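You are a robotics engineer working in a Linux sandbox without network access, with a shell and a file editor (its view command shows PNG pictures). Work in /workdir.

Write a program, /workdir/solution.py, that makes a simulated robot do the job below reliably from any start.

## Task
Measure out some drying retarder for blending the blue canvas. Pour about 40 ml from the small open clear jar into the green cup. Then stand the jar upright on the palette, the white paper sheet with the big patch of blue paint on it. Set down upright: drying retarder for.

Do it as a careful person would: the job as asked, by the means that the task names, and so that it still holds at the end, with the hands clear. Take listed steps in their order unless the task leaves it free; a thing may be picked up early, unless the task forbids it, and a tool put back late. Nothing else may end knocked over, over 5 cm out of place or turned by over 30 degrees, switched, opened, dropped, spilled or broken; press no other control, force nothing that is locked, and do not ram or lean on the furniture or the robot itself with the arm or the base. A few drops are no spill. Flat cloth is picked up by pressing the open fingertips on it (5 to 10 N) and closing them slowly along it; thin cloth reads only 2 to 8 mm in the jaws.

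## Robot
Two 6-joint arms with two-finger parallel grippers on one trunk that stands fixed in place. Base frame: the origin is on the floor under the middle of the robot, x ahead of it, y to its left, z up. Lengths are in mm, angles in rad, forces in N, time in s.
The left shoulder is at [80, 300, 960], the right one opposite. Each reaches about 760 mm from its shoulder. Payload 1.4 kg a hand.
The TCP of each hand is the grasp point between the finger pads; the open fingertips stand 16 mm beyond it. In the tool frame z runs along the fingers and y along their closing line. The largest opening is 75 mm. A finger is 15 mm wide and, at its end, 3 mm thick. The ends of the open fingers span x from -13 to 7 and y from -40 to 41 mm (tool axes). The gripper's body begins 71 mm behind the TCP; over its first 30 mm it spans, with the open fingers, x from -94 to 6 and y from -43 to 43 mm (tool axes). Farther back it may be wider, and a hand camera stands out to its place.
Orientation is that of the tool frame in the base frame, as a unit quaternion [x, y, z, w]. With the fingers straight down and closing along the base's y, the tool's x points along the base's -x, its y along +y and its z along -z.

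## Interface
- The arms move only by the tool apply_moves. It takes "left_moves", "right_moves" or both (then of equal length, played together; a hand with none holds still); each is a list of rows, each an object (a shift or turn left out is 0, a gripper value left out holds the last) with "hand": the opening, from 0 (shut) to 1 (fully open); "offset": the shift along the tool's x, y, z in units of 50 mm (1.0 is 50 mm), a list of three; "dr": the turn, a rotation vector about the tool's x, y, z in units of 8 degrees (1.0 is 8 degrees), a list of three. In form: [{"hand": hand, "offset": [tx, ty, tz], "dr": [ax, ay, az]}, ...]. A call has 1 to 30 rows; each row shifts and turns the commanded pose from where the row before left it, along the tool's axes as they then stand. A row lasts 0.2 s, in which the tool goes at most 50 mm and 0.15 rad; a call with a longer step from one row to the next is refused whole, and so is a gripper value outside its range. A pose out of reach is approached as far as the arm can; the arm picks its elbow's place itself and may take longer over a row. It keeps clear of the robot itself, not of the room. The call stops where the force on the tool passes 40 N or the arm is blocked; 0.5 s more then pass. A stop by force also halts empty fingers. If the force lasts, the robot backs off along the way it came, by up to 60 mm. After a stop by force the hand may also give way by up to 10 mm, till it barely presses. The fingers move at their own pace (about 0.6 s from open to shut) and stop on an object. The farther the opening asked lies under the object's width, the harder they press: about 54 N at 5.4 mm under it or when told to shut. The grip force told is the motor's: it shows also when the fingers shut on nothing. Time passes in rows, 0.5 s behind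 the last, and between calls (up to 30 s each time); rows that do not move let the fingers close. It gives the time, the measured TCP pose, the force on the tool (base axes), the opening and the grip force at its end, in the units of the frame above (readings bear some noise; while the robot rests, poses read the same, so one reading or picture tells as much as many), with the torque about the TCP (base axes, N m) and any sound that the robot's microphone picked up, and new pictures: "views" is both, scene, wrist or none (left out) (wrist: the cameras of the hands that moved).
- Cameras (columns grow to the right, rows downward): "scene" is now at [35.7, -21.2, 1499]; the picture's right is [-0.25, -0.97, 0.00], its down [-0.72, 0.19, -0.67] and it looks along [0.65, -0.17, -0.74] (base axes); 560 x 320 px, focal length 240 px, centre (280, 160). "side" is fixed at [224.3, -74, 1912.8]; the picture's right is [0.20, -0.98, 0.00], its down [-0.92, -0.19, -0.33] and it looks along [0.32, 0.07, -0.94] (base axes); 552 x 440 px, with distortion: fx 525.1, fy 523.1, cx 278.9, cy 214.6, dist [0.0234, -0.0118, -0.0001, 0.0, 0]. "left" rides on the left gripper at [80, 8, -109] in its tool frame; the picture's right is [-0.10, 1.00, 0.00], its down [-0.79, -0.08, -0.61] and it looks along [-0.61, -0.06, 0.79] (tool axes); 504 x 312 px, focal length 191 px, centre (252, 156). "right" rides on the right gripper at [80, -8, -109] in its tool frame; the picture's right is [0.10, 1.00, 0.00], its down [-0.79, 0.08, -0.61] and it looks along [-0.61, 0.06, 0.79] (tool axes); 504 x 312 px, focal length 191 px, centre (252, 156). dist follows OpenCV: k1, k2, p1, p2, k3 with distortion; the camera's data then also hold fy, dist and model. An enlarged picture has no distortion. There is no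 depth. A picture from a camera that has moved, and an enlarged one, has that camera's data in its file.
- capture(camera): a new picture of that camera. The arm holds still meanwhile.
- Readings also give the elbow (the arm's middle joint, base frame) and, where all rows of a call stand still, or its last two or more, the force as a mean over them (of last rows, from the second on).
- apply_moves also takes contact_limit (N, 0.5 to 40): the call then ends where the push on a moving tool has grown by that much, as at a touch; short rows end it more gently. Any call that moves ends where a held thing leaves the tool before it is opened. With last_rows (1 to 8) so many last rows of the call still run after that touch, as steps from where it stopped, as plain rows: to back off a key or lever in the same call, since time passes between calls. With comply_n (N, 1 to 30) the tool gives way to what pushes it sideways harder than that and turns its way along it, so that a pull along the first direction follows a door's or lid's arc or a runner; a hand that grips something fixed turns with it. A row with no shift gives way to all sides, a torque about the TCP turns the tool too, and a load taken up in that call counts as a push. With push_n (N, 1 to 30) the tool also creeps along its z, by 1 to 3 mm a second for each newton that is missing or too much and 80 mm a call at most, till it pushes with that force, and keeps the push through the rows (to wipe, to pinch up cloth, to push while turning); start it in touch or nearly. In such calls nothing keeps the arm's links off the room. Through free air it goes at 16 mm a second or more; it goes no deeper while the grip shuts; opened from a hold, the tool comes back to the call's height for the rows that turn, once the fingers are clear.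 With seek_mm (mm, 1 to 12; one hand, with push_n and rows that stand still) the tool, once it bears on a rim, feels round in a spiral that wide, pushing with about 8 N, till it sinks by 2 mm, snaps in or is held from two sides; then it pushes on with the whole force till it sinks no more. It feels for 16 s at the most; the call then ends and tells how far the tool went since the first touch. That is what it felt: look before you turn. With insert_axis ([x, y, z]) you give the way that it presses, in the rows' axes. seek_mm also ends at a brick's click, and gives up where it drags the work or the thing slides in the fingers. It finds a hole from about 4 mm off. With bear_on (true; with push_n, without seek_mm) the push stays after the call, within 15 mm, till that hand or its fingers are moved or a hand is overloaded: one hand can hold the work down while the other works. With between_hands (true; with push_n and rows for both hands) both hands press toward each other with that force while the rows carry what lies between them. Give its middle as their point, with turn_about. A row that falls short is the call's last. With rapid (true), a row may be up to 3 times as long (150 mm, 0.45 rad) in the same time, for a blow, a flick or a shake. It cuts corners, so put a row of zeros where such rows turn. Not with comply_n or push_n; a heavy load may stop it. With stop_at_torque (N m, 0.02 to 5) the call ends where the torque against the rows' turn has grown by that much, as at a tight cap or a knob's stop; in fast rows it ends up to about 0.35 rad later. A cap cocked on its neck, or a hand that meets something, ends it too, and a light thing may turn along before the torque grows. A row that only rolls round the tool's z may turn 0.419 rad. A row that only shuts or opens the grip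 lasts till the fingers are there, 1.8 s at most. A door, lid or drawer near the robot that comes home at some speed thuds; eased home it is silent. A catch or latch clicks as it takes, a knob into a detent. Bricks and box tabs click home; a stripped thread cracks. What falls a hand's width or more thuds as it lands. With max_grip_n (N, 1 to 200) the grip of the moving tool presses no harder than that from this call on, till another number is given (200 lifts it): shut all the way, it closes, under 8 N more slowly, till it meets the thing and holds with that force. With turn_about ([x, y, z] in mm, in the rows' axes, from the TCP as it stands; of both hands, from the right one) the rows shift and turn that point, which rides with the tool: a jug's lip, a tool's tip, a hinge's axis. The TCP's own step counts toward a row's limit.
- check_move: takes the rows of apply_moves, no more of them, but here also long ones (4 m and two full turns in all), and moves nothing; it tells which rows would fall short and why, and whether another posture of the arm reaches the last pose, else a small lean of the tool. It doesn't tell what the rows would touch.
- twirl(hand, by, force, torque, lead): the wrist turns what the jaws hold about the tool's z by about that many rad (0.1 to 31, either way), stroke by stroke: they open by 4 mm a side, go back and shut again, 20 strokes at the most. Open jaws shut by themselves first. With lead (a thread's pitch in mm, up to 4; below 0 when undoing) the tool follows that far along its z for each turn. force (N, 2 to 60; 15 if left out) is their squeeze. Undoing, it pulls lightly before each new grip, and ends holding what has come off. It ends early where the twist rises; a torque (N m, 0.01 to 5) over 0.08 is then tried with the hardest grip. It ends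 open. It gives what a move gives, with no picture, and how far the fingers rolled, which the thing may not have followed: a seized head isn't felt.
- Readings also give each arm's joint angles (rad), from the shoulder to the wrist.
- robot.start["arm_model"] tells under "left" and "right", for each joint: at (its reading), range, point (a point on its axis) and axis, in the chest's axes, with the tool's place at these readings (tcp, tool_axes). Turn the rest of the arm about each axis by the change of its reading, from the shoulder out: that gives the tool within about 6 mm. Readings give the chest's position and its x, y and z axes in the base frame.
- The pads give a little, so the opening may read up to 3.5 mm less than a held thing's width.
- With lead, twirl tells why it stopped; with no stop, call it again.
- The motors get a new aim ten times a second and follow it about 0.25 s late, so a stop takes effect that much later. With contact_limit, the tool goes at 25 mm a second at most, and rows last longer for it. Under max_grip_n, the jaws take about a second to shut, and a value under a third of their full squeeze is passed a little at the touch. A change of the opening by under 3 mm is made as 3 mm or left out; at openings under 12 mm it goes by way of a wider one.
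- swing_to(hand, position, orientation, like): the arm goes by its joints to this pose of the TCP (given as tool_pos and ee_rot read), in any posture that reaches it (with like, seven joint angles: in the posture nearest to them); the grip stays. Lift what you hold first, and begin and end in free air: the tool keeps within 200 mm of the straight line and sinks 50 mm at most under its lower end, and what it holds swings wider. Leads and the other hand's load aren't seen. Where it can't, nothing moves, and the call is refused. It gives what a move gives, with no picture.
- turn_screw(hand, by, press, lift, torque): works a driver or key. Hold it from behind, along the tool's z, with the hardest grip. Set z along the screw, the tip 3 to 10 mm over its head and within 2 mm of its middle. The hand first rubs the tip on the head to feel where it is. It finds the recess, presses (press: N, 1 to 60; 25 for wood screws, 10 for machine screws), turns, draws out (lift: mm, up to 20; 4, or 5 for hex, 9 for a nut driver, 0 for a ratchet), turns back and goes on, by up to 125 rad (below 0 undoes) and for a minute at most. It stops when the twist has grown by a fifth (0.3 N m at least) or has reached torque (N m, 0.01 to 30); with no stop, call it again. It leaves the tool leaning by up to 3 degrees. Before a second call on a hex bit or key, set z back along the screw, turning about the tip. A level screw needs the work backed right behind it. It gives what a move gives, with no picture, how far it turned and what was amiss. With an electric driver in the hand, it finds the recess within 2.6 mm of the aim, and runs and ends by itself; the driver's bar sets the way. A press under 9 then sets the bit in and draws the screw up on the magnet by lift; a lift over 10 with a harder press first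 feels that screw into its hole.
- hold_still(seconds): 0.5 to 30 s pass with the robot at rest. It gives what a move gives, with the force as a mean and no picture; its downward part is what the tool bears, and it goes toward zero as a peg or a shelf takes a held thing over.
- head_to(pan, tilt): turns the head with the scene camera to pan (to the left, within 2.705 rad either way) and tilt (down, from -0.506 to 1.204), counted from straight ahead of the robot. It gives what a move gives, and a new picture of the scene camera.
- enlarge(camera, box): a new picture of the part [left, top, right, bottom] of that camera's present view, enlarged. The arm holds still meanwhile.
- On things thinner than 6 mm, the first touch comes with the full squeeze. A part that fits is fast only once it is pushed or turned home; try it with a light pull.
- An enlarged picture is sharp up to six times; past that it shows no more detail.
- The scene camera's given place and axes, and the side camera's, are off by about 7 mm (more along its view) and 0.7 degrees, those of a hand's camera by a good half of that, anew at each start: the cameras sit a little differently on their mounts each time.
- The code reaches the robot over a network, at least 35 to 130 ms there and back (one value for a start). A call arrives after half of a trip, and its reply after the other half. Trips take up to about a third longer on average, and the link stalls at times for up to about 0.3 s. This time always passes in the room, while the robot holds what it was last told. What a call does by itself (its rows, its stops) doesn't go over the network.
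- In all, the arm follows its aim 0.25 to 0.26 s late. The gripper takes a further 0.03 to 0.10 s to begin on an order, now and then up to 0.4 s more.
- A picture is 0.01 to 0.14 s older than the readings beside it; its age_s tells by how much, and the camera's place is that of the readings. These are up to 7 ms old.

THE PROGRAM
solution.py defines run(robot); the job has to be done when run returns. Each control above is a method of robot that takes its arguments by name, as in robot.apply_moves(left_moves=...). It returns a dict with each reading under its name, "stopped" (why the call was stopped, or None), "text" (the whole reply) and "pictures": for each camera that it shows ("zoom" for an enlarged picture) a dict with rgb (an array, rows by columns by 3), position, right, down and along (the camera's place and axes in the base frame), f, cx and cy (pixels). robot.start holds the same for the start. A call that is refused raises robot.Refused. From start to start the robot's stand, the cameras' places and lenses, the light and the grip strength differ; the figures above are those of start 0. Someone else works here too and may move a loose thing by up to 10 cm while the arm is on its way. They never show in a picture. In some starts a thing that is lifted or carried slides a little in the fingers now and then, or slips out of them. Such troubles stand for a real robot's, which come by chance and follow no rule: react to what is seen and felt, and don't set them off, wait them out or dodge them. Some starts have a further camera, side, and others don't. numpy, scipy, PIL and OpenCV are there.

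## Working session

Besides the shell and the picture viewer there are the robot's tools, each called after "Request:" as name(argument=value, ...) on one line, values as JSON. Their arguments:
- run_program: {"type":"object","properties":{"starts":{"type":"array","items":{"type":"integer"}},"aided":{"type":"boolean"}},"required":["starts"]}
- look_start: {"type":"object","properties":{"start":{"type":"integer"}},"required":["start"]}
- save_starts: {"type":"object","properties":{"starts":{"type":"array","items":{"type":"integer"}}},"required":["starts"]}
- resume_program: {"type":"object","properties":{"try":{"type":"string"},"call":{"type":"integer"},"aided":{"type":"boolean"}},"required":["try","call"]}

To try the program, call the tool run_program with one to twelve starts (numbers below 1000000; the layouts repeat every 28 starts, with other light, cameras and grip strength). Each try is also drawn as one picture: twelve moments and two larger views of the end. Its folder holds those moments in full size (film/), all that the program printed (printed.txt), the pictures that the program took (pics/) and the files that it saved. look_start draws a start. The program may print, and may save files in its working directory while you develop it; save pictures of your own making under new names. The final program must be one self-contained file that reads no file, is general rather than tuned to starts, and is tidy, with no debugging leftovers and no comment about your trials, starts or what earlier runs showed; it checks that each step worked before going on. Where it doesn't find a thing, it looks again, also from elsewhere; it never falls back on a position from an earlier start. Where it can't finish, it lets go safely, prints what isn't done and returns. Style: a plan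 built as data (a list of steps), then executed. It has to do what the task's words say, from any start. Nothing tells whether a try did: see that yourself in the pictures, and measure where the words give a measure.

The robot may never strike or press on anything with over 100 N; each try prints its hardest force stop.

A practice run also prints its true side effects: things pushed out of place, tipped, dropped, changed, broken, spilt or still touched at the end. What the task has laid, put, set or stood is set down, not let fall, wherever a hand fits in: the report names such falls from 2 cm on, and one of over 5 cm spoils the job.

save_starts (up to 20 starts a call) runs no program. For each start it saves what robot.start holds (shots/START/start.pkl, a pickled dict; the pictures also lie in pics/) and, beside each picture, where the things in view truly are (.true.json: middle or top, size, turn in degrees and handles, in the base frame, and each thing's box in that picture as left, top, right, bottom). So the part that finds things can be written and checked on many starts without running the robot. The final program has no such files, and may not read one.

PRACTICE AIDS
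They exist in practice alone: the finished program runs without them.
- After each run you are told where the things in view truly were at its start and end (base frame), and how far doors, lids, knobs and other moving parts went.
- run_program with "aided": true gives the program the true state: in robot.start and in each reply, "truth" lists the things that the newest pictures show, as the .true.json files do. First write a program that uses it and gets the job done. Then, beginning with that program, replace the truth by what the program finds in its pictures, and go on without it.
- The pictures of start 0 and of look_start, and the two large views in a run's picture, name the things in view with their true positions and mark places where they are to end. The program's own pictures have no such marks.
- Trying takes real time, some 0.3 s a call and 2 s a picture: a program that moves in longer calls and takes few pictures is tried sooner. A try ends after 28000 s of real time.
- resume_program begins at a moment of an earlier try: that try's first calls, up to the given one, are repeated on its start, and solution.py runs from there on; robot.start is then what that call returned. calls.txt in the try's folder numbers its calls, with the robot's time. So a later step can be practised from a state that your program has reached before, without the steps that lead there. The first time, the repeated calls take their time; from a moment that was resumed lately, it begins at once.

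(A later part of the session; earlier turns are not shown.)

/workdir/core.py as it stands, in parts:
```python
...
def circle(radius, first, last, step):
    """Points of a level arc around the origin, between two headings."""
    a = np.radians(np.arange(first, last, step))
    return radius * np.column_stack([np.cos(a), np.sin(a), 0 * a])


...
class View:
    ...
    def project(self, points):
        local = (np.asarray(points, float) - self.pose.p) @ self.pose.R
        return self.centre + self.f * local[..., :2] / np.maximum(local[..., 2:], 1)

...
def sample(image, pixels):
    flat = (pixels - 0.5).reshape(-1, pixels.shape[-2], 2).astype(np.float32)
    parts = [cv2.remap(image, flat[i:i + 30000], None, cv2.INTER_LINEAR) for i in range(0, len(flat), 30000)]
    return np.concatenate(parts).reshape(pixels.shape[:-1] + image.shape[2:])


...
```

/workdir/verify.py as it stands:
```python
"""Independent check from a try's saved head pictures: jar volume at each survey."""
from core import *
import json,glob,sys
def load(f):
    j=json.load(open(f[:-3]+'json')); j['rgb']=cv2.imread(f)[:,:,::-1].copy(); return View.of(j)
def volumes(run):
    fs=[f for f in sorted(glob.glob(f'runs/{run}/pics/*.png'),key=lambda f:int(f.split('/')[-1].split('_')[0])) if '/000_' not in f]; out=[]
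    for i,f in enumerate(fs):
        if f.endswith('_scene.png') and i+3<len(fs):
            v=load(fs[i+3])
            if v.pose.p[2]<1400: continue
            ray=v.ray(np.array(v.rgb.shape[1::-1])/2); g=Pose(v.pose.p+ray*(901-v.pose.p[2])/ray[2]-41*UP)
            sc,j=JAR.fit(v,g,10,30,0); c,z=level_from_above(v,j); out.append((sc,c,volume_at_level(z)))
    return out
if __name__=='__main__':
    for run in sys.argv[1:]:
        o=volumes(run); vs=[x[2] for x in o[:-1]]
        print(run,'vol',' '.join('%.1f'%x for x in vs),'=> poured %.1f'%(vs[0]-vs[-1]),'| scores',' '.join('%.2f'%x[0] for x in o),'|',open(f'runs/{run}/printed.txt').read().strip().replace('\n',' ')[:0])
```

Request:
run_program(starts=[113,114,115,116,117,118,119,120,121,122,123,124])

```text
start 113: the program ran to its end; ended at 205 s after 154 calls; force stops 0; side effects: none; picture: runs/026_start113/film.png
truly, at the start (base frame, mm): drying retarder jar middle [493.0, -19.0, 901.0], turned 82.0 degrees; mixing cup middle [530.0, 300.0, 910.0], turned 90.0 degrees; palette sheet middle [595.0, -224.0, 862.0], its own corners [[773.0, -262.0, 860.0], [572.0, -43.0, 860.0], [426.0, -187.0, 896.0], [618.0, -404.0, 860.0]], 100% lying open; blue flat brush middle [440.0, 289.0, 866.0], turned -94.0 degrees; blue flat brush bristles middle [433.0, 184.0, 864.0], turned to 0.3 degrees (shut 0.0, open 55.0); reading glasses middle [473.0, 409.0, 876.0], turned 139.0 degrees; drying retarder jar lid middle [565.0, -419.0, 867.0], turned 90.0 degrees; glasses right arm middle [477.0, 421.0, 865.0], turned to 0.0 degrees (shut 0.0, open 87.0); glasses left arm middle [491.0, 421.0, 865.0], turned to -0.0 degrees (shut 0.0, open 77.0); clear dust cap middle [662.0, -370.0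, 876.0], turned 90.0 degrees; titanium white tube cap middle [725.0, -386.0, 880.0], turned 78.0 degrees; titanium white paint tube middle [707.0, -448.0, 871.0], turned 78.0 degrees; rinse water tub middle [645.0, 431.0, 919.0], turned 147.0 degrees
truly, at the end (base frame, mm): drying retarder jar middle [547.0, -204.0, 901.0], turned 61.0 degrees; mixing cup middle [530.0, 300.0, 910.0], turned 90.0 degrees; palette sheet middle [595.0, -224.0, 862.0], its own corners [[773.0, -262.0, 860.0], [572.0, -43.0, 860.0], [427.0, -187.0, 898.0], [618.0, -404.0, 860.0]], 100% lying open; reading glasses middle [473.0, 409.0, 876.0], turned 139.0 degrees; glasses right arm middle [477.0, 421.0, 865.0], turned to 0.0 degrees (shut 0.0, open 87.0); glasses left arm middle [491.0, 421.0, 865.0], turned to -0.0 degrees (shut 0.0, open 77.0); blue flat brush middle [440.0, 289.0, 866.0], turned -94.0 degrees; drying retarder jar lid middle [565.0, -419.0, 867.0], turned 90.0 degrees; rinse water tub middle [645.0, 431.0, 919.0], turned 147.0 degrees; blue flat brush bristles middle [433.0, 184.0, 864.0], turned to 0.3 degrees (shut 0.0, open 55.0); clear dust cap middle [662.0, -370.0, 876.0], turned 90.0 degrees; titanium white paint tube middle [707.0, -448.0, 871.0], turned 78.0 degrees; titanium white tube cap middle [725.0, -386.0, 880.0], turned 78.0 degrees
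truly, parts that move: blue flat brush bristles turns from 0 (shut) to 55 (open) degrees: 0.3 at the start, 0.3 to 0.3 on the way, 0.3 at the end; glasses right arm turns from 0 (shut) to 87 (open) degrees: 0 at the start, 0 to 0 on the way, 0 at the end; glasses left arm turns from 0 (shut) to 77 (open) degrees: -0 at the start, -0 to -0 on the way, -0 at the end; mist bottle button slides from 0 (shut) to 6 (open) mm: -0 at the start, -0 to -0 on the way, -0 at the end
The green cup holds 41 ml and the jar stands on the palette.

start 114: the program ran to its end; ended at 187 s after 131 calls; force stops 0; side effects: none; picture: runs/026_start114/film.png
truly, at the start (base frame, mm): drying retarder jar middle [493.0, -69.0, 901.0], turned 82.0 degrees; mixing cup middle [530.0, 250.0, 910.0], turned 90.0 degrees; palette sheet middle [595.0, -274.0, 862.0], its own corners [[773.0, -312.0, 860.0], [572.0, -93.0, 860.0], [426.0, -237.0, 896.0], [618.0, -454.0, 860.0]], 100% lying open; blue flat brush middle [440.0, 239.0, 866.0], turned -94.0 degrees; reading glasses middle [473.0, 359.0, 876.0], turned 139.0 degrees; glasses right arm middle [477.0, 371.0, 865.0], turned to 0.0 degrees (shut 0.0, open 87.0); glasses left arm middle [491.0, 371.0, 865.0], turned to -0.0 degrees (shut 0.0, open 77.0); blue flat brush bristles middle [433.0, 134.0, 864.0], turned to 0.3 degrees (shut 0.0, open 55.0); drying retarder jar lid middle [565.0, -469.0, 867.0], turned 90.0 degrees; clear dust cap middle [662.0, -420.0, 876.0], turned 90.0 degrees; rinse water tub middle [645.0, 381.0, 919.0], turned 147.0 degrees; titanium white paint tube middle [707.0, -498.0, 871.0], turned 78.0 degrees
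truly, at the end (base frame, mm): drying retarder jar middle [554.0, -256.0, 901.0], turned 58.0 degrees; mixing cup middle [530.0, 250.0, 910.0], turned 90.0 degrees; palette sheet middle [596.0, -274.0, 862.0], its own corners [[773.0, -312.0, 860.0], [573.0, -93.0, 860.0], [427.0, -237.0, 897.0], [618.0, -454.0, 860.0]], 100% lying open; reading glasses middle [473.0, 359.0, 876.0], turned 139.0 degrees; glasses right arm middle [477.0, 371.0, 865.0], turned to 0.0 degrees (shut 0.0, open 87.0); glasses left arm middle [491.0, 371.0, 865.0], turned to -0.0 degrees (shut 0.0, open 77.0); drying retarder jar lid middle [565.0, -469.0, 867.0], turned 90.0 degrees; blue flat brush middle [440.0, 239.0, 866.0], turned -94.0 degrees; rinse water tub middle [645.0, 381.0, 919.0], turned 147.0 degrees; clear dust cap middle [662.0, -420.0, 876.0], turned 90.0 degrees; blue flat brush bristles middle [433.0, 134.0, 864.0], turned to 0.3 degrees (shut 0.0, open 55.0); titanium white paint tube middle [707.0, -498.0, 871.0], turned 78.0 degrees; titanium white tube cap middle [725.0, -436.0, 880.0], turned 78.0 degrees
truly, parts that move: glasses right arm turns from 0 (shut) to 87 (open) degrees: 0 at the start, 0 to 0 on the way, 0 at the end; glasses left arm turns from 0 (shut) to 77 (open) degrees: -0 at the start, -0 to -0 on the way, -0 at the end; blue flat brush bristles turns from 0 (shut) to 55 (open) degrees: 0.3 at the start, 0.3 to 0.3 on the way, 0.3 at the end; mist bottle button slides from 0 (shut) to 6 (open) mm: -0 at the start, -0 to -0 on the way, -0 at the end
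The green cup holds 39 ml and the jar stands on the palette.

start 115: the program ran to its end; ended at 187 s after 142 calls; force stops 0; side effects: none; picture: runs/026_start115/film.png
truly, at the start (base frame, mm): drying retarder jar middle [543.0, -119.0, 901.0], turned 82.0 degrees; mixing cup middle [580.0, 200.0, 910.0], turned 90.0 degrees; palette sheet middle [645.0, -324.0, 862.0], its own corners [[823.0, -362.0, 860.0], [622.0, -143.0, 860.0], [476.0, -287.0, 896.0], [668.0, -504.0, 860.0]], 100% lying open; reading glasses middle [523.0, 309.0, 876.0], turned 139.0 degrees; glasses right arm middle [527.0, 321.0, 865.0], turned to 0.0 degrees (shut 0.0, open 87.0); glasses left arm middle [541.0, 321.0, 865.0], turned to -0.0 degrees (shut 0.0, open 77.0); blue flat brush middle [490.0, 189.0, 866.0], turned -94.0 degrees; blue flat brush bristles middle [483.0, 84.0, 864.0], turned to 0.3 degrees (shut 0.0, open 55.0); rinse water tub middle [695.0, 331.0, 919.0], turned 147.0 degrees; drying retarder jar lid middle [615.0, -519.0, 867.0], turned 90.0 degrees; clear dust cap middle [712.0, -470.0, 876.0], turned 90.0 degrees; titanium white tube cap middle [775.0, -486.0, 880.0], turned 78.0 degrees; titanium white paint tube middle [757.0, -548.0, 871.0], turned 78.0 degrees; mist bottle middle [836.0, 242.0, 897.0], turned -20.0 degrees; mist bottle pump head middle [836.0, 242.0, 907.0], turned -20.0 degrees; mist bottle button middle [836.0, 242.0, 957.0], slid to -0.0 (shut 0.0, open 6.0)
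truly, at the end (base frame, mm): drying retarder jar middle [604.0, -314.0, 901.0], turned 62.0 degrees; mixing cup middle [580.0, 200.0, 910.0], turned 90.0 degrees; palette sheet middle [645.0, -324.0, 862.0], its own corners [[823.0, -362.0, 860.0], [622.0, -143.0, 860.0], [476.0, -287.0, 897.0], [668.0, -504.0, 860.0]], 100% lying open; reading glasses middle [523.0, 309.0, 876.0], turned 139.0 degrees; glasses right arm middle [527.0, 321.0, 865.0], turned to 0.0 degrees (shut 0.0, open 87.0); glasses left arm middle [541.0, 321.0, 865.0], turned to -0.0 degrees (shut 0.0, open 77.0); drying retarder jar lid middle [615.0, -519.0, 867.0], turned 90.0 degrees; blue flat brush middle [490.0, 189.0, 866.0], turned -94.0 degrees; rinse water tub middle [695.0, 331.0, 919.0], turned 147.0 degrees; clear dust cap middle [712.0, -470.0, 876.0], turned 90.0 degrees; blue flat brush bristles middle [483.0, 84.0, 864.0], turned to 0.3 degrees (shut 0.0, open 55.0)
truly, parts that move: glasses right arm turns from 0 (shut) to 87 (open) degrees: 0 at the start, 0 to 0 on the way, 0 at the end; glasses left arm turns from 0 (shut) to 77 (open) degrees: -0 at the start, -0 to -0 on the way, -0 at the end; blue flat brush bristles turns from 0 (shut) to 55 (open) degrees: 0.3 at the start, 0.3 to 0.3 on the way, 0.3 at the end; mist bottle button slides from 0 (shut) to 6 (open) mm: -0 at the start, -0 to -0 on the way, -0 at the end
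The green cup holds 41 ml and the jar stands on the palette.

start 116: the program ran to its end; ended at 173 s after 133 calls; force stops 0; side effects: none; picture: runs/026_start116/film.png
truly, at the start (base frame, mm): drying retarder jar middle [493.0, -19.0, 901.0], turned 82.0 degrees; mixing cup middle [530.0, 300.0, 910.0], turned 90.0 degrees; palette sheet middle [595.0, -224.0, 862.0], its own corners [[773.0, -262.0, 860.0], [572.0, -43.0, 860.0], [426.0, -187.0, 896.0], [618.0, -404.0, 860.0]], 100% lying open; blue flat brush middle [440.0, 289.0, 866.0], turned -94.0 degrees; blue flat brush bristles middle [433.0, 184.0, 864.0], turned to 0.3 degrees (shut 0.0, open 55.0); reading glasses middle [473.0, 409.0, 876.0], turned 139.0 degrees; drying retarder jar lid middle [565.0, -419.0, 867.0], turned 90.0 degrees; glasses left arm middle [491.0, 421.0, 865.0], turned to -0.0 degrees (shut 0.0, open 77.0); clear dust cap middle [662.0, -370.0, 876.0], turned 90.0 degrees; titanium white tube cap middle [725.0, -386.0, 880.0], turned 78.0 degrees; titanium white paint tube middle [707.0, -448.0, 871.0], turned 78.0 degrees; rinse water tub middle [645.0, 431.0, 919.0], turned 147.0 degrees
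truly, at the end (base frame, mm): drying retarder jar middle [556.0, -212.0, 901.0], turned 62.0 degrees; mixing cup middle [530.0, 300.0, 910.0], turned 90.0 degrees; palette sheet middle [596.0, -223.0, 862.0], its own corners [[773.0, -263.0, 860.0], [574.0, -43.0, 860.0], [427.0, -186.0, 897.0], [618.0, -404.0, 860.0]], 100% lying open; reading glasses middle [473.0, 409.0, 876.0], turned 139.0 degrees; glasses right arm middle [477.0, 421.0, 865.0], turned to 0.0 degrees (shut 0.0, open 87.0); glasses left arm middle [491.0, 421.0, 865.0], turned to -0.0 degrees (shut 0.0, open 77.0); blue flat brush middle [440.0, 289.0, 866.0], turned -94.0 degrees; drying retarder jar lid middle [565.0, -419.0, 867.0], turned 90.0 degrees; rinse water tub middle [645.0, 431.0, 919.0], turned 147.0 degrees; blue flat brush bristles middle [433.0, 184.0, 864.0], turned to 0.3 degrees (shut 0.0, open 55.0); clear dust cap middle [662.0, -370.0, 876.0], turned 90.0 degrees; titanium white paint tube middle [707.0, -448.0, 871.0], turned 78.0 degrees; titanium white tube cap middle [725.0, -386.0, 880.0], turned 78.0 degrees
truly, parts that move: blue flat brush bristles turns from 0 (shut) to 55 (open) degrees: 0.3 at the start, 0.3 to 0.3 on the way, 0.3 at the end; glasses left arm turns from 0 (shut) to 77 (open) degrees: -0 at the start, -0 to -0 on the way, -0 at the end; glasses right arm turns from 0 (shut) to 87 (open) degrees: 0 at the start, 0 to 0 on the way, 0 at the end; mist bottle button slides from 0 (shut) to 6 (open) mm: -0 at the start, -0 to -0 on the way, -0 at the end
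The green cup holds 39 ml and the jar stands on the palette.

start 117: the program ran to its end; ended at 185 s after 138 calls; force stops 0; side effects: none; picture: runs/026_start117/film.png
truly, at the start (base frame, mm): drying retarder jar middle [493.0, -69.0, 901.0], turned 82.0 degrees; mixing cup middle [530.0, 250.0, 910.0], turned 90.0 degrees; palette sheet middle [595.0, -274.0, 862.0], its own corners [[773.0, -312.0, 860.0], [572.0, -93.0, 860.0], [426.0, -237.0, 896.0], [618.0, -454.0, 860.0]], 100% lying open; blue flat brush middle [440.0, 239.0, 866.0], turned -94.0 degrees; reading glasses middle [473.0, 359.0, 876.0], turned 139.0 degrees; glasses right arm middle [477.0, 371.0, 865.0], turned to 0.0 degrees (shut 0.0, open 87.0); glasses left arm middle [491.0, 371.0, 865.0], turned to -0.0 degrees (shut 0.0, open 77.0); blue flat brush bristles middle [433.0, 134.0, 864.0], turned to 0.3 degrees (shut 0.0, open 55.0); drying retarder jar lid middle [565.0, -469.0, 867.0], turned 90.0 degrees; clear dust cap middle [662.0, -420.0, 876.0], turned 90.0 degrees; rinse water tub middle [645.0, 381.0, 919.0], turned 147.0 degrees; titanium white tube cap middle [725.0, -436.0, 880.0], turned 78.0 degrees; titanium white paint tube middle [707.0, -498.0, 871.0], turned 78.0 degrees
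truly, at the end (base frame, mm): drying retarder jar middle [552.0, -258.0, 901.0], turned 66.0 degrees; mixing cup middle [530.0, 250.0, 910.0], turned 90.0 degrees; palette sheet middle [595.0, -274.0, 862.0], its own corners [[773.0, -312.0, 860.0], [572.0, -93.0, 860.0], [427.0, -237.0, 898.0], [618.0, -454.0, 860.0]], 100% lying open; reading glasses middle [473.0, 359.0, 876.0], turned 139.0 degrees; glasses right arm middle [477.0, 371.0, 865.0], turned to 0.0 degrees (shut 0.0, open 87.0); glasses left arm middle [491.0, 371.0, 865.0], turned to -0.0 degrees (shut 0.0, open 77.0); drying retarder jar lid middle [565.0, -469.0, 867.0], turned 90.0 degrees; blue flat brush middle [440.0, 239.0, 866.0], turned -94.0 degrees; rinse water tub middle [645.0, 381.0, 919.0], turned 147.0 degrees; clear dust cap middle [662.0, -420.0, 876.0], turned 90.0 degrees; blue flat brush bristles middle [433.0, 134.0, 864.0], turned to 0.3 degrees (shut 0.0, open 55.0); titanium white paint tube middle [707.0, -498.0, 871.0], turned 78.0 degrees; titanium white tube cap middle [725.0, -436.0, 880.0], turned 78.0 degrees
truly, parts that move: glasses right arm turns from 0 (shut) to 87 (open) degrees: 0 at the start, 0 to 0 on the way, 0 at the end; glasses left arm turns from 0 (shut) to 77 (open) degrees: -0 at the start, -0 to -0 on the way, -0 at the end; blue flat brush bristles turns from 0 (shut) to 55 (open) degrees: 0.3 at the start, 0.3 to 0.3 on the way, 0.3 at the end; mist bottle button slides from 0 (shut) to 6 (open) mm: -0 at the start, -0 to -0 on the way, -0 at the end
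The green cup holds 39 ml and the jar stands on the palette.

start 118: the program ran to its end; ended at 189 s after 146 calls; force stops 0; side effects: none; picture: runs/026_start118/film.png
truly, at the start (base frame, mm): drying retarder jar middle [543.0, -119.0, 901.0], turned 82.0 degrees; mixing cup middle [580.0, 200.0, 910.0], turned 90.0 degrees; palette sheet middle [645.0, -324.0, 862.0], its own corners [[823.0, -362.0, 860.0], [622.0, -143.0, 860.0], [476.0, -287.0, 896.0], [668.0, -504.0, 860.0]], 100% lying open; reading glasses middle [523.0, 309.0, 876.0], turned 139.0 degrees; glasses right arm middle [527.0, 321.0, 865.0], turned to 0.0 degrees (shut 0.0, open 87.0); glasses left arm middle [541.0, 321.0, 865.0], turned to -0.0 degrees (shut 0.0, open 77.0); blue flat brush middle [490.0, 189.0, 866.0], turned -94.0 degrees; blue flat brush bristles middle [483.0, 84.0, 864.0], turned to 0.3 degrees (shut 0.0, open 55.0); rinse water tub middle [695.0, 331.0, 919.0], turned 147.0 degrees; drying retarder jar lid middle [615.0, -519.0, 867.0], turned 90.0 degrees; clear dust cap middle [712.0, -470.0, 876.0], turned 90.0 degrees; titanium white tube cap middle [775.0, -486.0, 880.0], turned 78.0 degrees; titanium white paint tube middle [757.0, -548.0, 871.0], turned 78.0 degrees; mist bottle middle [836.0, 242.0, 897.0], turned -20.0 degrees; mist bottle pump head middle [836.0, 242.0, 907.0], turned -20.0 degrees; mist bottle button middle [836.0, 242.0, 957.0], slid to -0.0 (shut 0.0, open 6.0)
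truly, at the end (base frame, mm): drying retarder jar middle [605.0, -301.0, 901.0], turned 67.0 degrees; mixing cup middle [580.0, 200.0, 910.0], turned 90.0 degrees; palette sheet middle [646.0, -324.0, 862.0], its own corners [[824.0, -363.0, 860.0], [624.0, -143.0, 860.0], [477.0, -286.0, 897.0], [668.0, -504.0, 860.0]], 100% lying open; reading glasses middle [523.0, 309.0, 876.0], turned 139.0 degrees; glasses right arm middle [527.0, 321.0, 865.0], turned to 0.0 degrees (shut 0.0, open 87.0); glasses left arm middle [541.0, 321.0, 865.0], turned to -0.0 degrees (shut 0.0, open 77.0); drying retarder jar lid middle [615.0, -519.0, 867.0], turned 90.0 degrees; blue flat brush middle [490.0, 189.0, 866.0], turned -94.0 degrees; rinse water tub middle [695.0, 331.0, 919.0], turned 147.0 degrees; clear dust cap middle [712.0, -470.0, 876.0], turned 90.0 degrees; blue flat brush bristles middle [483.0, 84.0, 864.0], turned to 0.3 degrees (shut 0.0, open 55.0)
truly, parts that move: glasses right arm turns from 0 (shut) to 87 (open) degrees: 0 at the start, 0 to 0 on the way, 0 at the end; glasses left arm turns from 0 (shut) to 77 (open) degrees: -0 at the start, -0 to -0 on the way, -0 at the end; blue flat brush bristles turns from 0 (shut) to 55 (open) degrees: 0.3 at the start, 0.3 to 0.3 on the way, 0.3 at the end; mist bottle button slides from 0 (shut) to 6 (open) mm: -0 at the start, -0 to -0 on the way, -0 at the end
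The green cup holds 38 ml and the jar stands on the palette.

start 119: the program ran to its end; ended at 181 s after 137 calls; force stops 0; side effects: none; picture: runs/026_start119/film.png
truly, at the start (base frame, mm): drying retarder jar middle [493.0, -19.0, 901.0], turned 82.0 degrees; mixing cup middle [530.0, 300.0, 910.0], turned 90.0 degrees; palette sheet middle [595.0, -224.0, 862.0], its own corners [[773.0, -262.0, 860.0], [572.0, -43.0, 860.0], [426.0, -187.0, 896.0], [618.0, -404.0, 860.0]], 100% lying open; blue flat brush middle [440.0, 289.0, 866.0], turned -94.0 degrees; blue flat brush bristles middle [433.0, 184.0, 864.0], turned to 0.3 degrees (shut 0.0, open 55.0); reading glasses middle [473.0, 409.0, 876.0], turned 139.0 degrees; drying retarder jar lid middle [565.0, -419.0, 867.0], turned 90.0 degrees; glasses right arm middle [477.0, 421.0, 865.0], turned to 0.0 degrees (shut 0.0, open 87.0); glasses left arm middle [491.0, 421.0, 865.0], turned to -0.0 degrees (shut 0.0, open 77.0); clear dust cap middle [662.0, -370.0, 876.0], turned 90.0 degrees; titanium white tube cap middle [725.0, -386.0, 880.0], turned 78.0 degrees; titanium white paint tube middle [707.0, -448.0, 871.0], turned 78.0 degrees; rinse water tub middle [645.0, 431.0, 919.0], turned 147.0 degrees
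truly, at the end (base frame, mm): drying retarder jar middle [557.0, -211.0, 901.0], turned 59.0 degrees; mixing cup middle [530.0, 300.0, 910.0], turned 90.0 degrees; palette sheet middle [596.0, -224.0, 862.0], its own corners [[773.0, -262.0, 860.0], [573.0, -43.0, 860.0], [427.0, -187.0, 897.0], [618.0, -404.0, 860.0]], 100% lying open; reading glasses middle [473.0, 409.0, 876.0], turned 139.0 degrees; glasses right arm middle [477.0, 421.0, 865.0], turned to 0.0 degrees (shut 0.0, open 87.0); glasses left arm middle [491.0, 421.0, 865.0], turned to -0.0 degrees (shut 0.0, open 77.0); blue flat brush middle [440.0, 289.0, 866.0], turned -94.0 degrees; drying retarder jar lid middle [565.0, -419.0, 867.0], turned 90.0 degrees; rinse water tub middle [645.0, 431.0, 919.0], turned 147.0 degrees; blue flat brush bristles middle [433.0, 184.0, 864.0], turned to 0.3 degrees (shut 0.0, open 55.0); clear dust cap middle [662.0, -370.0, 876.0], turned 90.0 degrees; titanium white paint tube middle [707.0, -448.0, 871.0], turned 78.0 degrees; titanium white tube cap middle [725.0, -386.0, 880.0], turned 78.0 degrees
truly, parts that move: blue flat brush bristles turns from 0 (shut) to 55 (open) degrees: 0.3 at the start, 0.3 to 0.3 on the way, 0.3 at the end; glasses right arm turns from 0 (shut) to 87 (open) degrees: 0 at the start, 0 to 0 on the way, 0 at the end; glasses left arm turns from 0 (shut) to 77 (open) degrees: -0 at the start, -0 to -0 on the way, -0 at the end; mist bottle button slides from 0 (shut) to 6 (open) mm: -0 at the start, -0 to -0 on the way, -0 at the end
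The green cup holds 38 ml and the jar stands on the palette.

start 120: the program ran to its end; ended at 219 s after 166 calls; force stops 0; side effects: none; picture: runs/026_start120/film.png
truly, at the start (base frame, mm): drying retarder jar middle [443.0, -19.0, 901.0], turned 82.0 degrees; mixing cup middle [480.0, 300.0, 910.0], turned 90.0 degrees; palette sheet middle [545.0, -224.0, 862.0], its own corners [[723.0, -262.0, 860.0], [522.0, -43.0, 860.0], [376.0, -187.0, 896.0], [568.0, -404.0, 860.0]], 100% lying open; blue flat brush middle [390.0, 289.0, 866.0], turned -94.0 degrees; blue flat brush bristles middle [383.0, 184.0, 864.0], turned to 0.3 degrees (shut 0.0, open 55.0); reading glasses middle [423.0, 409.0, 876.0], turned 139.0 degrees; drying retarder jar lid middle [515.0, -419.0, 867.0], turned 90.0 degrees; glasses right arm middle [427.0, 421.0, 865.0], turned to 0.0 degrees (shut 0.0, open 87.0); glasses left arm middle [441.0, 421.0, 865.0], turned to -0.0 degrees (shut 0.0, open 77.0); titanium white tube cap middle [675.0, -386.0, 880.0], turned 78.0 degrees; titanium white paint tube middle [657.0, -448.0, 871.0], turned 78.0 degrees; rinse water tub middle [595.0, 431.0, 919.0], turned 147.0 degrees; mist bottle middle [736.0, 342.0, 897.0], turned -20.0 degrees; mist bottle pump head middle [736.0, 342.0, 907.0], turned -20.0 degrees; mist bottle button middle [736.0, 342.0, 957.0], slid to -0.0 (shut 0.0, open 6.0); blue canvas middle [728.0, 0.0, 878.0], turned 131.0 degrees
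truly, at the end (base frame, mm): drying retarder jar middle [507.0, -210.0, 901.0], turned 61.0 degrees; mixing cup middle [480.0, 300.0, 910.0], turned 90.0 degrees; palette sheet middle [545.0, -224.0, 862.0], its own corners [[723.0, -262.0, 860.0], [522.0, -43.0, 860.0], [376.0, -187.0, 897.0], [568.0, -404.0, 860.0]], 100% lying open; reading glasses middle [423.0, 409.0, 876.0], turned 139.0 degrees; glasses right arm middle [427.0, 421.0, 865.0], turned to 0.0 degrees (shut 0.0, open 87.0); glasses left arm middle [441.0, 421.0, 865.0], turned to -0.0 degrees (shut 0.0, open 77.0); drying retarder jar lid middle [515.0, -419.0, 867.0], turned 90.0 degrees; blue flat brush middle [390.0, 289.0, 866.0], turned -94.0 degrees; rinse water tub middle [595.0, 431.0, 919.0], turned 147.0 degrees; blue flat brush bristles middle [383.0, 184.0, 864.0], turned to 0.3 degrees (shut 0.0, open 55.0); clear dust cap middle [612.0, -370.0, 876.0], turned 90.0 degrees; titanium white paint tube middle [657.0, -448.0, 871.0], turned 78.0 degrees; titanium white tube cap middle [675.0, -386.0, 880.0], turned 78.0 degrees; mist bottle button middle [736.0, 342.0, 957.0], slid to -0.0 (shut 0.0, open 6.0); mist bottle pump head middle [736.0, 342.0, 907.0], turned -20.0 degrees
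truly, parts that move: blue flat brush bristles turns from 0 (shut) to 55 (open) degrees: 0.3 at the start, 0.3 to 0.3 on the way, 0.3 at the end; glasses right arm turns from 0 (shut) to 87 (open) degrees: 0 at the start, 0 to 0 on the way, 0 at the end; glasses left arm turns from 0 (shut) to 77 (open) degrees: -0 at the start, -0 to -0 on the way, -0 at the end; mist bottle button slides from 0 (shut) to 6 (open) mm: -0 at the start, -0 to -0 on the way, -0 at the end
Setback: the jar has slid too far in the fingers.
The green cup holds 38 ml and the jar stands on the palette.

start 121: the program ran to its end; ended at 274 s after 194 calls; force stops 0; side effects: none; picture: runs/026_start121/film.png
truly, at the start (base frame, mm): drying retarder jar middle [493.0, -19.0, 901.0], turned 82.0 degrees; mixing cup middle [530.0, 300.0, 910.0], turned 90.0 degrees; palette sheet middle [595.0, -224.0, 862.0], its own corners [[773.0, -262.0, 860.0], [572.0, -43.0, 860.0], [426.0, -187.0, 896.0], [618.0, -404.0, 860.0]], 100% lying open; blue flat brush middle [440.0, 289.0, 866.0], turned -94.0 degrees; blue flat brush bristles middle [433.0, 184.0, 864.0], turned to 0.3 degrees (shut 0.0, open 55.0); reading glasses middle [473.0, 409.0, 876.0], turned 139.0 degrees; drying retarder jar lid middle [565.0, -419.0, 867.0], turned 90.0 degrees; clear dust cap middle [662.0, -370.0, 876.0], turned 90.0 degrees; titanium white tube cap middle [725.0, -386.0, 880.0], turned 78.0 degrees; titanium white paint tube middle [707.0, -448.0, 871.0], turned 78.0 degrees; rinse water tub middle [645.0, 431.0, 919.0], turned 147.0 degrees
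truly, at the end (base frame, mm): drying retarder jar middle [556.0, -212.0, 901.0], turned 53.0 degrees; mixing cup middle [530.0, 300.0, 910.0], turned 90.0 degrees; palette sheet middle [596.0, -224.0, 862.0], its own corners [[774.0, -264.0, 860.0], [575.0, -43.0, 860.0], [428.0, -185.0, 897.0], [617.0, -404.0, 860.0]], 100% lying open; reading glasses middle [473.0, 409.0, 876.0], turned 139.0 degrees; glasses right arm middle [477.0, 421.0, 865.0], turned to 0.0 degrees (shut 0.0, open 87.0); blue flat brush middle [440.0, 289.0, 866.0], turned -94.0 degrees; drying retarder jar lid middle [565.0, -419.0, 867.0], turned 90.0 degrees; rinse water tub middle [645.0, 431.0, 919.0], turned 147.0 degrees; blue flat brush bristles middle [433.0, 184.0, 864.0], turned to 0.3 degrees (shut 0.0, open 55.0); clear dust cap middle [662.0, -371.0, 876.0], turned 90.0 degrees; titanium white paint tube middle [707.0, -448.0, 871.0], turned 78.0 degrees; titanium white tube cap middle [725.0, -386.0, 880.0], turned 78.0 degrees
truly, parts that move: blue flat brush bristles turns from 0 (shut) to 55 (open) degrees: 0.3 at the start, 0.3 to 0.3 on the way, 0.3 at the end; glasses right arm turns from 0 (shut) to 87 (open) degrees: 0 at the start, 0 to 0 on the way, 0 at the end; glasses left arm turns from 0 (shut) to 77 (open) degrees: -0 at the start, -0 to -0 on the way, -0 at the end; mist bottle button slides from 0 (shut) to 6 (open) mm: -0 at the start, -0 to -0 on the way, -0 at the end
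The green cup holds 40 ml and the jar stands on the palette.

start 122: the program ran to its end; ended at 169 s after 128 calls; force stops 0; side effects: none; picture: runs/026_start122/film.png
truly, at the start (base frame, mm): drying retarder jar middle [493.0, -69.0, 901.0], turned 82.0 degrees; mixing cup middle [530.0, 250.0, 910.0], turned 90.0 degrees; palette sheet middle [595.0, -274.0, 862.0], its own corners [[773.0, -312.0, 860.0], [572.0, -93.0, 860.0], [426.0, -237.0, 896.0], [618.0, -454.0, 860.0]], 100% lying open; blue flat brush middle [440.0, 239.0, 866.0], turned -94.0 degrees; reading glasses middle [473.0, 359.0, 876.0], turned 139.0 degrees; glasses right arm middle [477.0, 371.0, 865.0], turned to 0.0 degrees (shut 0.0, open 87.0); glasses left arm middle [491.0, 371.0, 865.0], turned to -0.0 degrees (shut 0.0, open 77.0); blue flat brush bristles middle [433.0, 134.0, 864.0], turned to 0.3 degrees (shut 0.0, open 55.0); drying retarder jar lid middle [565.0, -469.0, 867.0], turned 90.0 degrees; clear dust cap middle [662.0, -420.0, 876.0], turned 90.0 degrees; rinse water tub middle [645.0, 381.0, 919.0], turned 147.0 degrees; titanium white tube cap middle [725.0, -436.0, 880.0], turned 78.0 degrees; titanium white paint tube middle [707.0, -498.0, 871.0], turned 78.0 degrees
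truly, at the end (base frame, mm): drying retarder jar middle [562.0, -262.0, 901.0], turned 58.0 degrees; mixing cup middle [530.0, 250.0, 910.0], turned 90.0 degrees; palette sheet middle [596.0, -274.0, 862.0], its own corners [[773.0, -313.0, 860.0], [573.0, -93.0, 860.0], [427.0, -237.0, 897.0], [618.0, -454.0, 860.0]], 100% lying open; reading glasses middle [473.0, 359.0, 876.0], turned 139.0 degrees; glasses right arm middle [477.0, 371.0, 865.0], turned to 0.0 degrees (shut 0.0, open 87.0); glasses left arm middle [491.0, 371.0, 865.0], turned to -0.0 degrees (shut 0.0, open 77.0); drying retarder jar lid middle [565.0, -469.0, 867.0], turned 90.0 degrees; blue flat brush middle [440.0, 239.0, 866.0], turned -94.0 degrees; rinse water tub middle [645.0, 381.0, 919.0], turned 147.0 degrees; clear dust cap middle [662.0, -420.0, 876.0], turned 89.0 degrees; blue flat brush bristles middle [433.0, 134.0, 864.0], turned to 0.3 degrees (shut 0.0, open 55.0); titanium white paint tube middle [707.0, -498.0, 871.0], turned 78.0 degrees; titanium white tube cap middle [725.0, -436.0, 880.0], turned 78.0 degrees
truly, parts that move: glasses right arm turns from 0 (shut) to 87 (open) degrees: 0 at the start, 0 to 0 on the way, 0 at the end; glasses left arm turns from 0 (shut) to 77 (open) degrees: -0 at the start, -0 to -0 on the way, -0 at the end; blue flat brush bristles turns from 0 (shut) to 55 (open) degrees: 0.3 at the start, 0.3 to 0.3 on the way, 0.3 at the end; mist bottle button slides from 0 (shut) to 6 (open) mm: -0 at the start, -0 to -0 on the way, -0 at the end
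The green cup holds 39 ml and the jar stands on the palette.

start 123: the program ran to its end; ended at 220 s after 157 calls; force stops 0; side effects: none; picture: runs/026_start123/film.png
truly, at the start (base frame, mm): drying retarder jar middle [493.0, -19.0, 901.0], turned 82.0 degrees; mixing cup middle [530.0, 300.0, 910.0], turned 90.0 degrees; palette sheet middle [595.0, -224.0, 862.0], its own corners [[773.0, -262.0, 860.0], [572.0, -43.0, 860.0], [426.0, -187.0, 896.0], [618.0, -404.0, 860.0]], 100% lying open; blue flat brush middle [440.0, 289.0, 866.0], turned -94.0 degrees; blue flat brush bristles middle [433.0, 184.0, 864.0], turned to 0.3 degrees (shut 0.0, open 55.0); reading glasses middle [473.0, 409.0, 876.0], turned 139.0 degrees; drying retarder jar lid middle [565.0, -419.0, 867.0], turned 90.0 degrees; glasses right arm middle [477.0, 421.0, 865.0], turned to 0.0 degrees (shut 0.0, open 87.0); glasses left arm middle [491.0, 421.0, 865.0], turned to -0.0 degrees (shut 0.0, open 77.0); clear dust cap middle [662.0, -370.0, 876.0], turned 90.0 degrees; titanium white tube cap middle [725.0, -386.0, 880.0], turned 78.0 degrees; titanium white paint tube middle [707.0, -448.0, 871.0], turned 78.0 degrees; rinse water tub middle [645.0, 431.0, 919.0], turned 147.0 degrees
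truly, at the end (base frame, mm): drying retarder jar middle [553.0, -203.0, 901.0], turned 65.0 degrees; mixing cup middle [530.0, 300.0, 910.0], turned 90.0 degrees; palette sheet middle [595.0, -224.0, 862.0], its own corners [[773.0, -262.0, 860.0], [573.0, -43.0, 860.0], [427.0, -187.0, 897.0], [618.0, -404.0, 860.0]], 100% lying open; reading glasses middle [473.0, 409.0, 876.0], turned 139.0 degrees; glasses right arm middle [477.0, 421.0, 865.0], turned to 0.0 degrees (shut 0.0, open 87.0); glasses left arm middle [491.0, 421.0, 865.0], turned to -0.0 degrees (shut 0.0, open 77.0); blue flat brush middle [440.0, 289.0, 866.0], turned -94.0 degrees; drying retarder jar lid middle [565.0, -419.0, 867.0], turned 90.0 degrees; rinse water tub middle [645.0, 431.0, 919.0], turned 147.0 degrees; blue flat brush bristles middle [433.0, 184.0, 864.0], turned to 0.3 degrees (shut 0.0, open 55.0); clear dust cap middle [662.0, -370.0, 876.0], turned 90.0 degrees; titanium white paint tube middle [707.0, -448.0, 871.0], turned 78.0 degrees; titanium white tube cap middle [725.0, -386.0, 880.0], turned 78.0 degrees
truly, parts that move: blue flat brush bristles turns from 0 (shut) to 55 (open) degrees: 0.3 at the start, 0.3 to 0.3 on the way, 0.3 at the end; glasses right arm turns from 0 (shut) to 87 (open) degrees: 0 at the start, 0 to 0 on the way, 0 at the end; glasses left arm turns from 0 (shut) to 77 (open) degrees: -0 at the start, -0 to -0 on the way, -0 at the end; mist bottle button slides from 0 (shut) to 6 (open) mm: -0 at the start, -0 to -0 on the way, -0 at the end
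The green cup holds 39 ml and the jar stands on the palette.

start 124: the program ran to its end; ended at 292 s after 217 calls; force stops 0; side effects: none; picture: runs/026_start124/film.png
truly, at the start (base frame, mm): drying retarder jar middle [493.0, -69.0, 901.0], turned 82.0 degrees; mixing cup middle [530.0, 250.0, 910.0], turned 90.0 degrees; palette sheet middle [595.0, -274.0, 862.0], its own corners [[773.0, -312.0, 860.0], [572.0, -93.0, 860.0], [426.0, -237.0, 896.0], [618.0, -454.0, 860.0]], 100% lying open; blue flat brush middle [440.0, 239.0, 866.0], turned -94.0 degrees; reading glasses middle [473.0, 359.0, 876.0], turned 139.0 degrees; glasses right arm middle [477.0, 371.0, 865.0], turned to 0.0 degrees (shut 0.0, open 87.0); glasses left arm middle [491.0, 371.0, 865.0], turned to -0.0 degrees (shut 0.0, open 77.0); blue flat brush bristles middle [433.0, 134.0, 864.0], turned to 0.3 degrees (shut 0.0, open 55.0); drying retarder jar lid middle [565.0, -469.0, 867.0], turned 90.0 degrees; clear dust cap middle [662.0, -420.0, 876.0], turned 90.0 degrees; rinse water tub middle [645.0, 381.0, 919.0], turned 147.0 degrees; titanium white tube cap middle [725.0, -436.0, 880.0], turned 78.0 degrees; titanium white paint tube middle [707.0, -498.0, 871.0], turned 78.0 degrees
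truly, at the end (base frame, mm): drying retarder jar middle [556.0, -256.0, 901.0], turned 68.0 degrees; mixing cup middle [530.0, 250.0, 910.0], turned 90.0 degrees; palette sheet middle [595.0, -274.0, 862.0], its own corners [[773.0, -312.0, 860.0], [572.0, -93.0, 860.0], [426.0, -237.0, 897.0], [618.0, -454.0, 860.0]], 100% lying open; reading glasses middle [473.0, 359.0, 876.0], turned 139.0 degrees; glasses right arm middle [477.0, 371.0, 865.0], turned to 0.0 degrees (shut 0.0, open 87.0); glasses left arm middle [491.0, 371.0, 865.0], turned to -0.0 degrees (shut 0.0, open 77.0); drying retarder jar lid middle [565.0, -469.0, 867.0], turned 90.0 degrees; blue flat brush middle [440.0, 239.0, 866.0], turned -94.0 degrees; rinse water tub middle [645.0, 381.0, 919.0], turned 147.0 degrees; clear dust cap middle [662.0, -420.0, 876.0], turned 90.0 degrees; blue flat brush bristles middle [433.0, 134.0, 864.0], turned to 0.3 degrees (shut 0.0, open 55.0); titanium white paint tube middle [707.0, -498.0, 871.0], turned 78.0 degrees; titanium white tube cap middle [725.0, -436.0, 880.0], turned 78.0 degrees
truly, parts that move: glasses right arm turns from 0 (shut) to 87 (open) degrees: 0 at the start, 0 to 0 on the way, 0 at the end; glasses left arm turns from 0 (shut) to 77 (open) degrees: -0 at the start, -0 to -0 on the way, -0 at the end; blue flat brush bristles turns from 0 (shut) to 55 (open) degrees: 0.3 at the start, 0.3 to 0.3 on the way, 0.3 at the end; mist bottle button slides from 0 (shut) to 6 (open) mm: -0 at the start, -0 to -0 on the way, -0 at the end
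Setback: the jar slipped out of the fingers.
Setback: the jar slipped out of the fingers.
Setback: the jar has slid too far in the fingers.
The green cup holds 39 ml and the jar stands on the palette.
```

```bash
cd /workdir && cp solution.py good_v3.py && python3 verify.py $(cd runs; ls -d 026_*); grep -h -i "thud\|heard\|stopped" runs/026_*/calls.txt | head; head -5 runs/026_start124/calls.txt
```

```text
026_start113 vol 103.9 61.6 => poured 42.3 | scores 0.48 0.46 0.53 | 
026_start114 vol 88.5 49.1 => poured 39.3 | scores 0.45 0.44 0.50 | 
026_start115 vol 82.6 44.5 => poured 38.0 | scores 0.47 0.47 0.49 | 
026_start116 vol 85.8 48.2 => poured 37.7 | scores 0.46 0.46 0.51 | 
026_start117 vol 89.1 52.1 => poured 37.0 | scores 0.45 0.46 0.52 | 
026_start118 vol 77.7 41.3 => poured 36.4 | scores 0.46 0.50 0.50 | 
026_start119 vol 80.3 42.6 => poured 37.7 | scores 0.43 0.43 0.53 | 
026_start120 vol 98.6 62.6 61.9 => poured 36.7 | scores 0.47 0.44 0.44 0.51 | 
026_start121 vol 104.2 61.9 => poured 42.3 | scores 0.44 0.49 0.54 | 
026_start122 vol 106.2 67.2 => poured 39.0 | scores 0.45 0.45 0.51 | 
026_start123 vol 84.2 43.2 => poured 41.0 | scores 0.41 0.40 0.50 | 
026_start124 vol 108.8 106.8 106.8 68.5 69.5 => poured 39.3 | scores 0.44 0.44 0.46 0.44 0.46 0.53 | 
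1 0.1 s enlarge
2 1.5 s apply_moves
3 4.6 s apply_moves
4 4.7 s enlarge
5 6.1 s apply_moves
```

View /workdir/runs/026_start124/film.png

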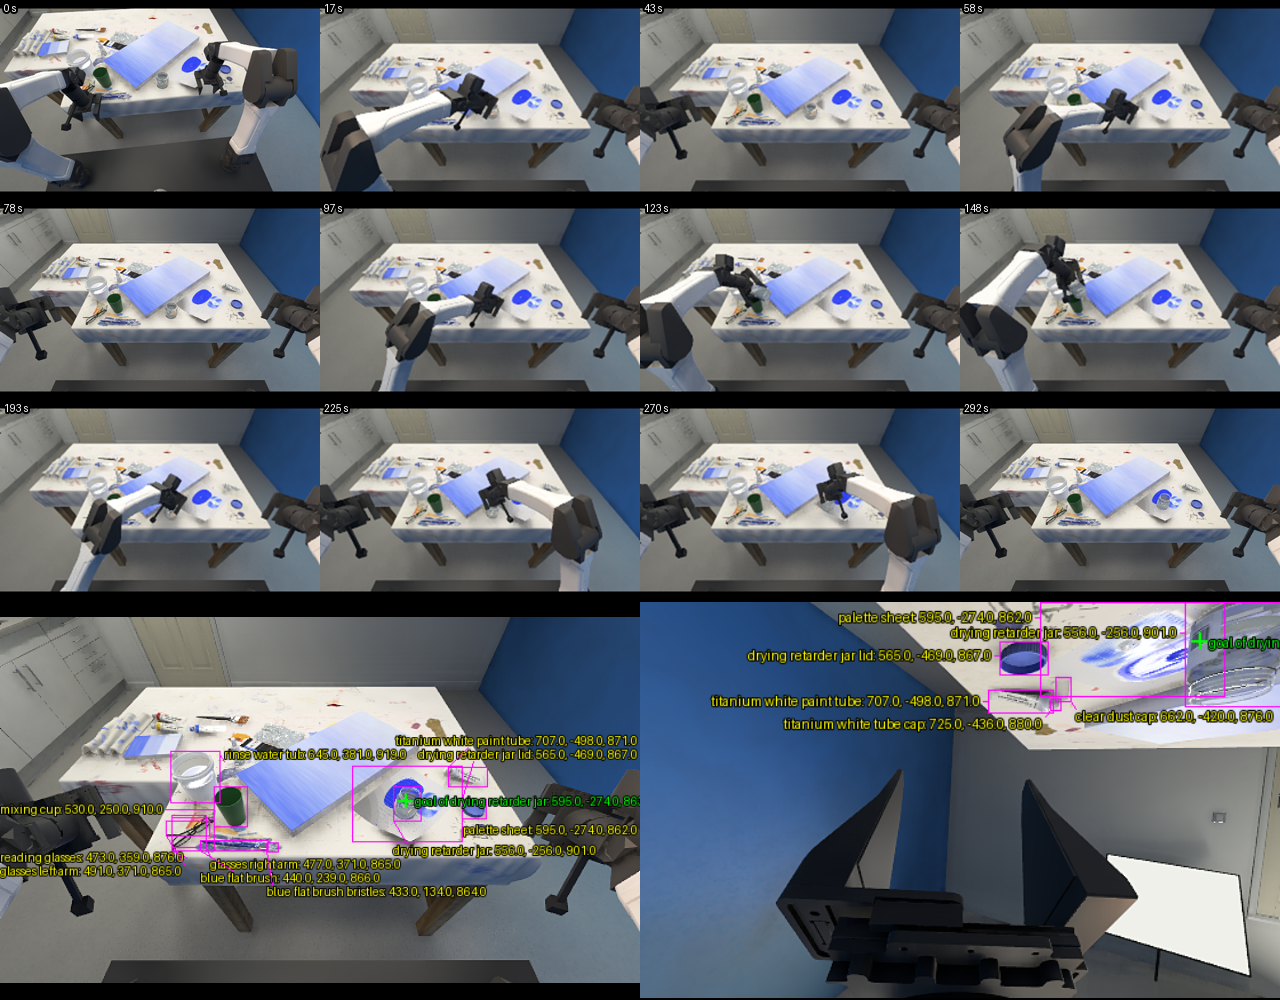

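```bash
cd /workdir && cat > t28.py <<'E'
from core import *
import json,glob
from verify import load
fs=sorted(glob.glob('runs/026_start124/pics/*_scene.png'),key=lambda f:int(f.split('/')[-1].split('_')[0]))
print(fs)
def top(v,c,s=200,k=2):
    xs=np.arange(c[0]+s,c[0]-s,-1/k); ys=np.arange(c[1]+s,c[1]-s,-1/k)
    g=np.stack(np.meshgrid(xs,ys,[c[2]],indexing='ij'),-1)[:,:,0]
    return sample(v.rgb,v.project(g))
c=np.array([595,-274,861.])
v=load('runs/026_start124/pics/000_side.png') if glob.glob('runs/026_start124/pics/000_side.png') else load(fs[1])
v=load(fs[1])
im=top(v,c)[:,:,::-1].copy()
P=lambda x,y:(int((c[1]+200-y)*2),int((c[0]+200-x)*2))
cv2.polylines(im,[np.array([P(773,-312),P(572,-93),P(426,-237),P(618,-454)])],True,(0,0,255),1)
cv2.circle(im,P(595,-274),66,(0,200,0),1); cv2.drawMarker(im,P(595,-274),(0,200,0))
for x,y in [(556,-256),(547,-254),(562,-262),(554,-256),(555,-251)]: cv2.circle(im,P(x,y),66,(0,0,0),1)
cv2.imwrite('view/top_palette.png',im)
E
python3 t28.py; ls shots/0/pics; cat shots/0/pics/*scene.true.json | python3 -c "
import json,sys
d=json.load(sys.stdin)
for t in (d if isinstance(d,list) else d.get('things',d)):
    if 'palette' in str(t) or 'goal' in str(t): print(t)"
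```

```text
['runs/026_start124/pics/000_scene.png', 'runs/026_start124/pics/008_scene.png', 'runs/026_start124/pics/038_scene.png', 'runs/026_start124/pics/069_scene.png', 'runs/026_start124/pics/165_scene.png', 'runs/026_start124/pics/200_scene.png', 'runs/026_start124/pics/245_scene.png']
000_left.json
000_left.png
000_left.true.json
000_right.json
000_right.png
000_right.true.json
000_scene.json
000_scene.png
000_scene.true.json
000_side.json
000_side.png
000_side.true.json
{'name': 'palette sheet', 'centre': [645.0, -324.0, 862.0], 'corners': [[476.0, -287.0, 896.0], [668.0, -504.0, 860.0], [823.0, -362.0, 860.0], [622.0, -143.0, 860.0]], 'top_z': 896.0, 'own_corners': [[823.0, -362.0, 860.0], [622.0, -143.0, 860.0], [476.0, -287.0, 896.0], [668.0, -504.0, 860.0]], 'lies_open': 1.0, 'box': [272, 112, 351, 167]}
```

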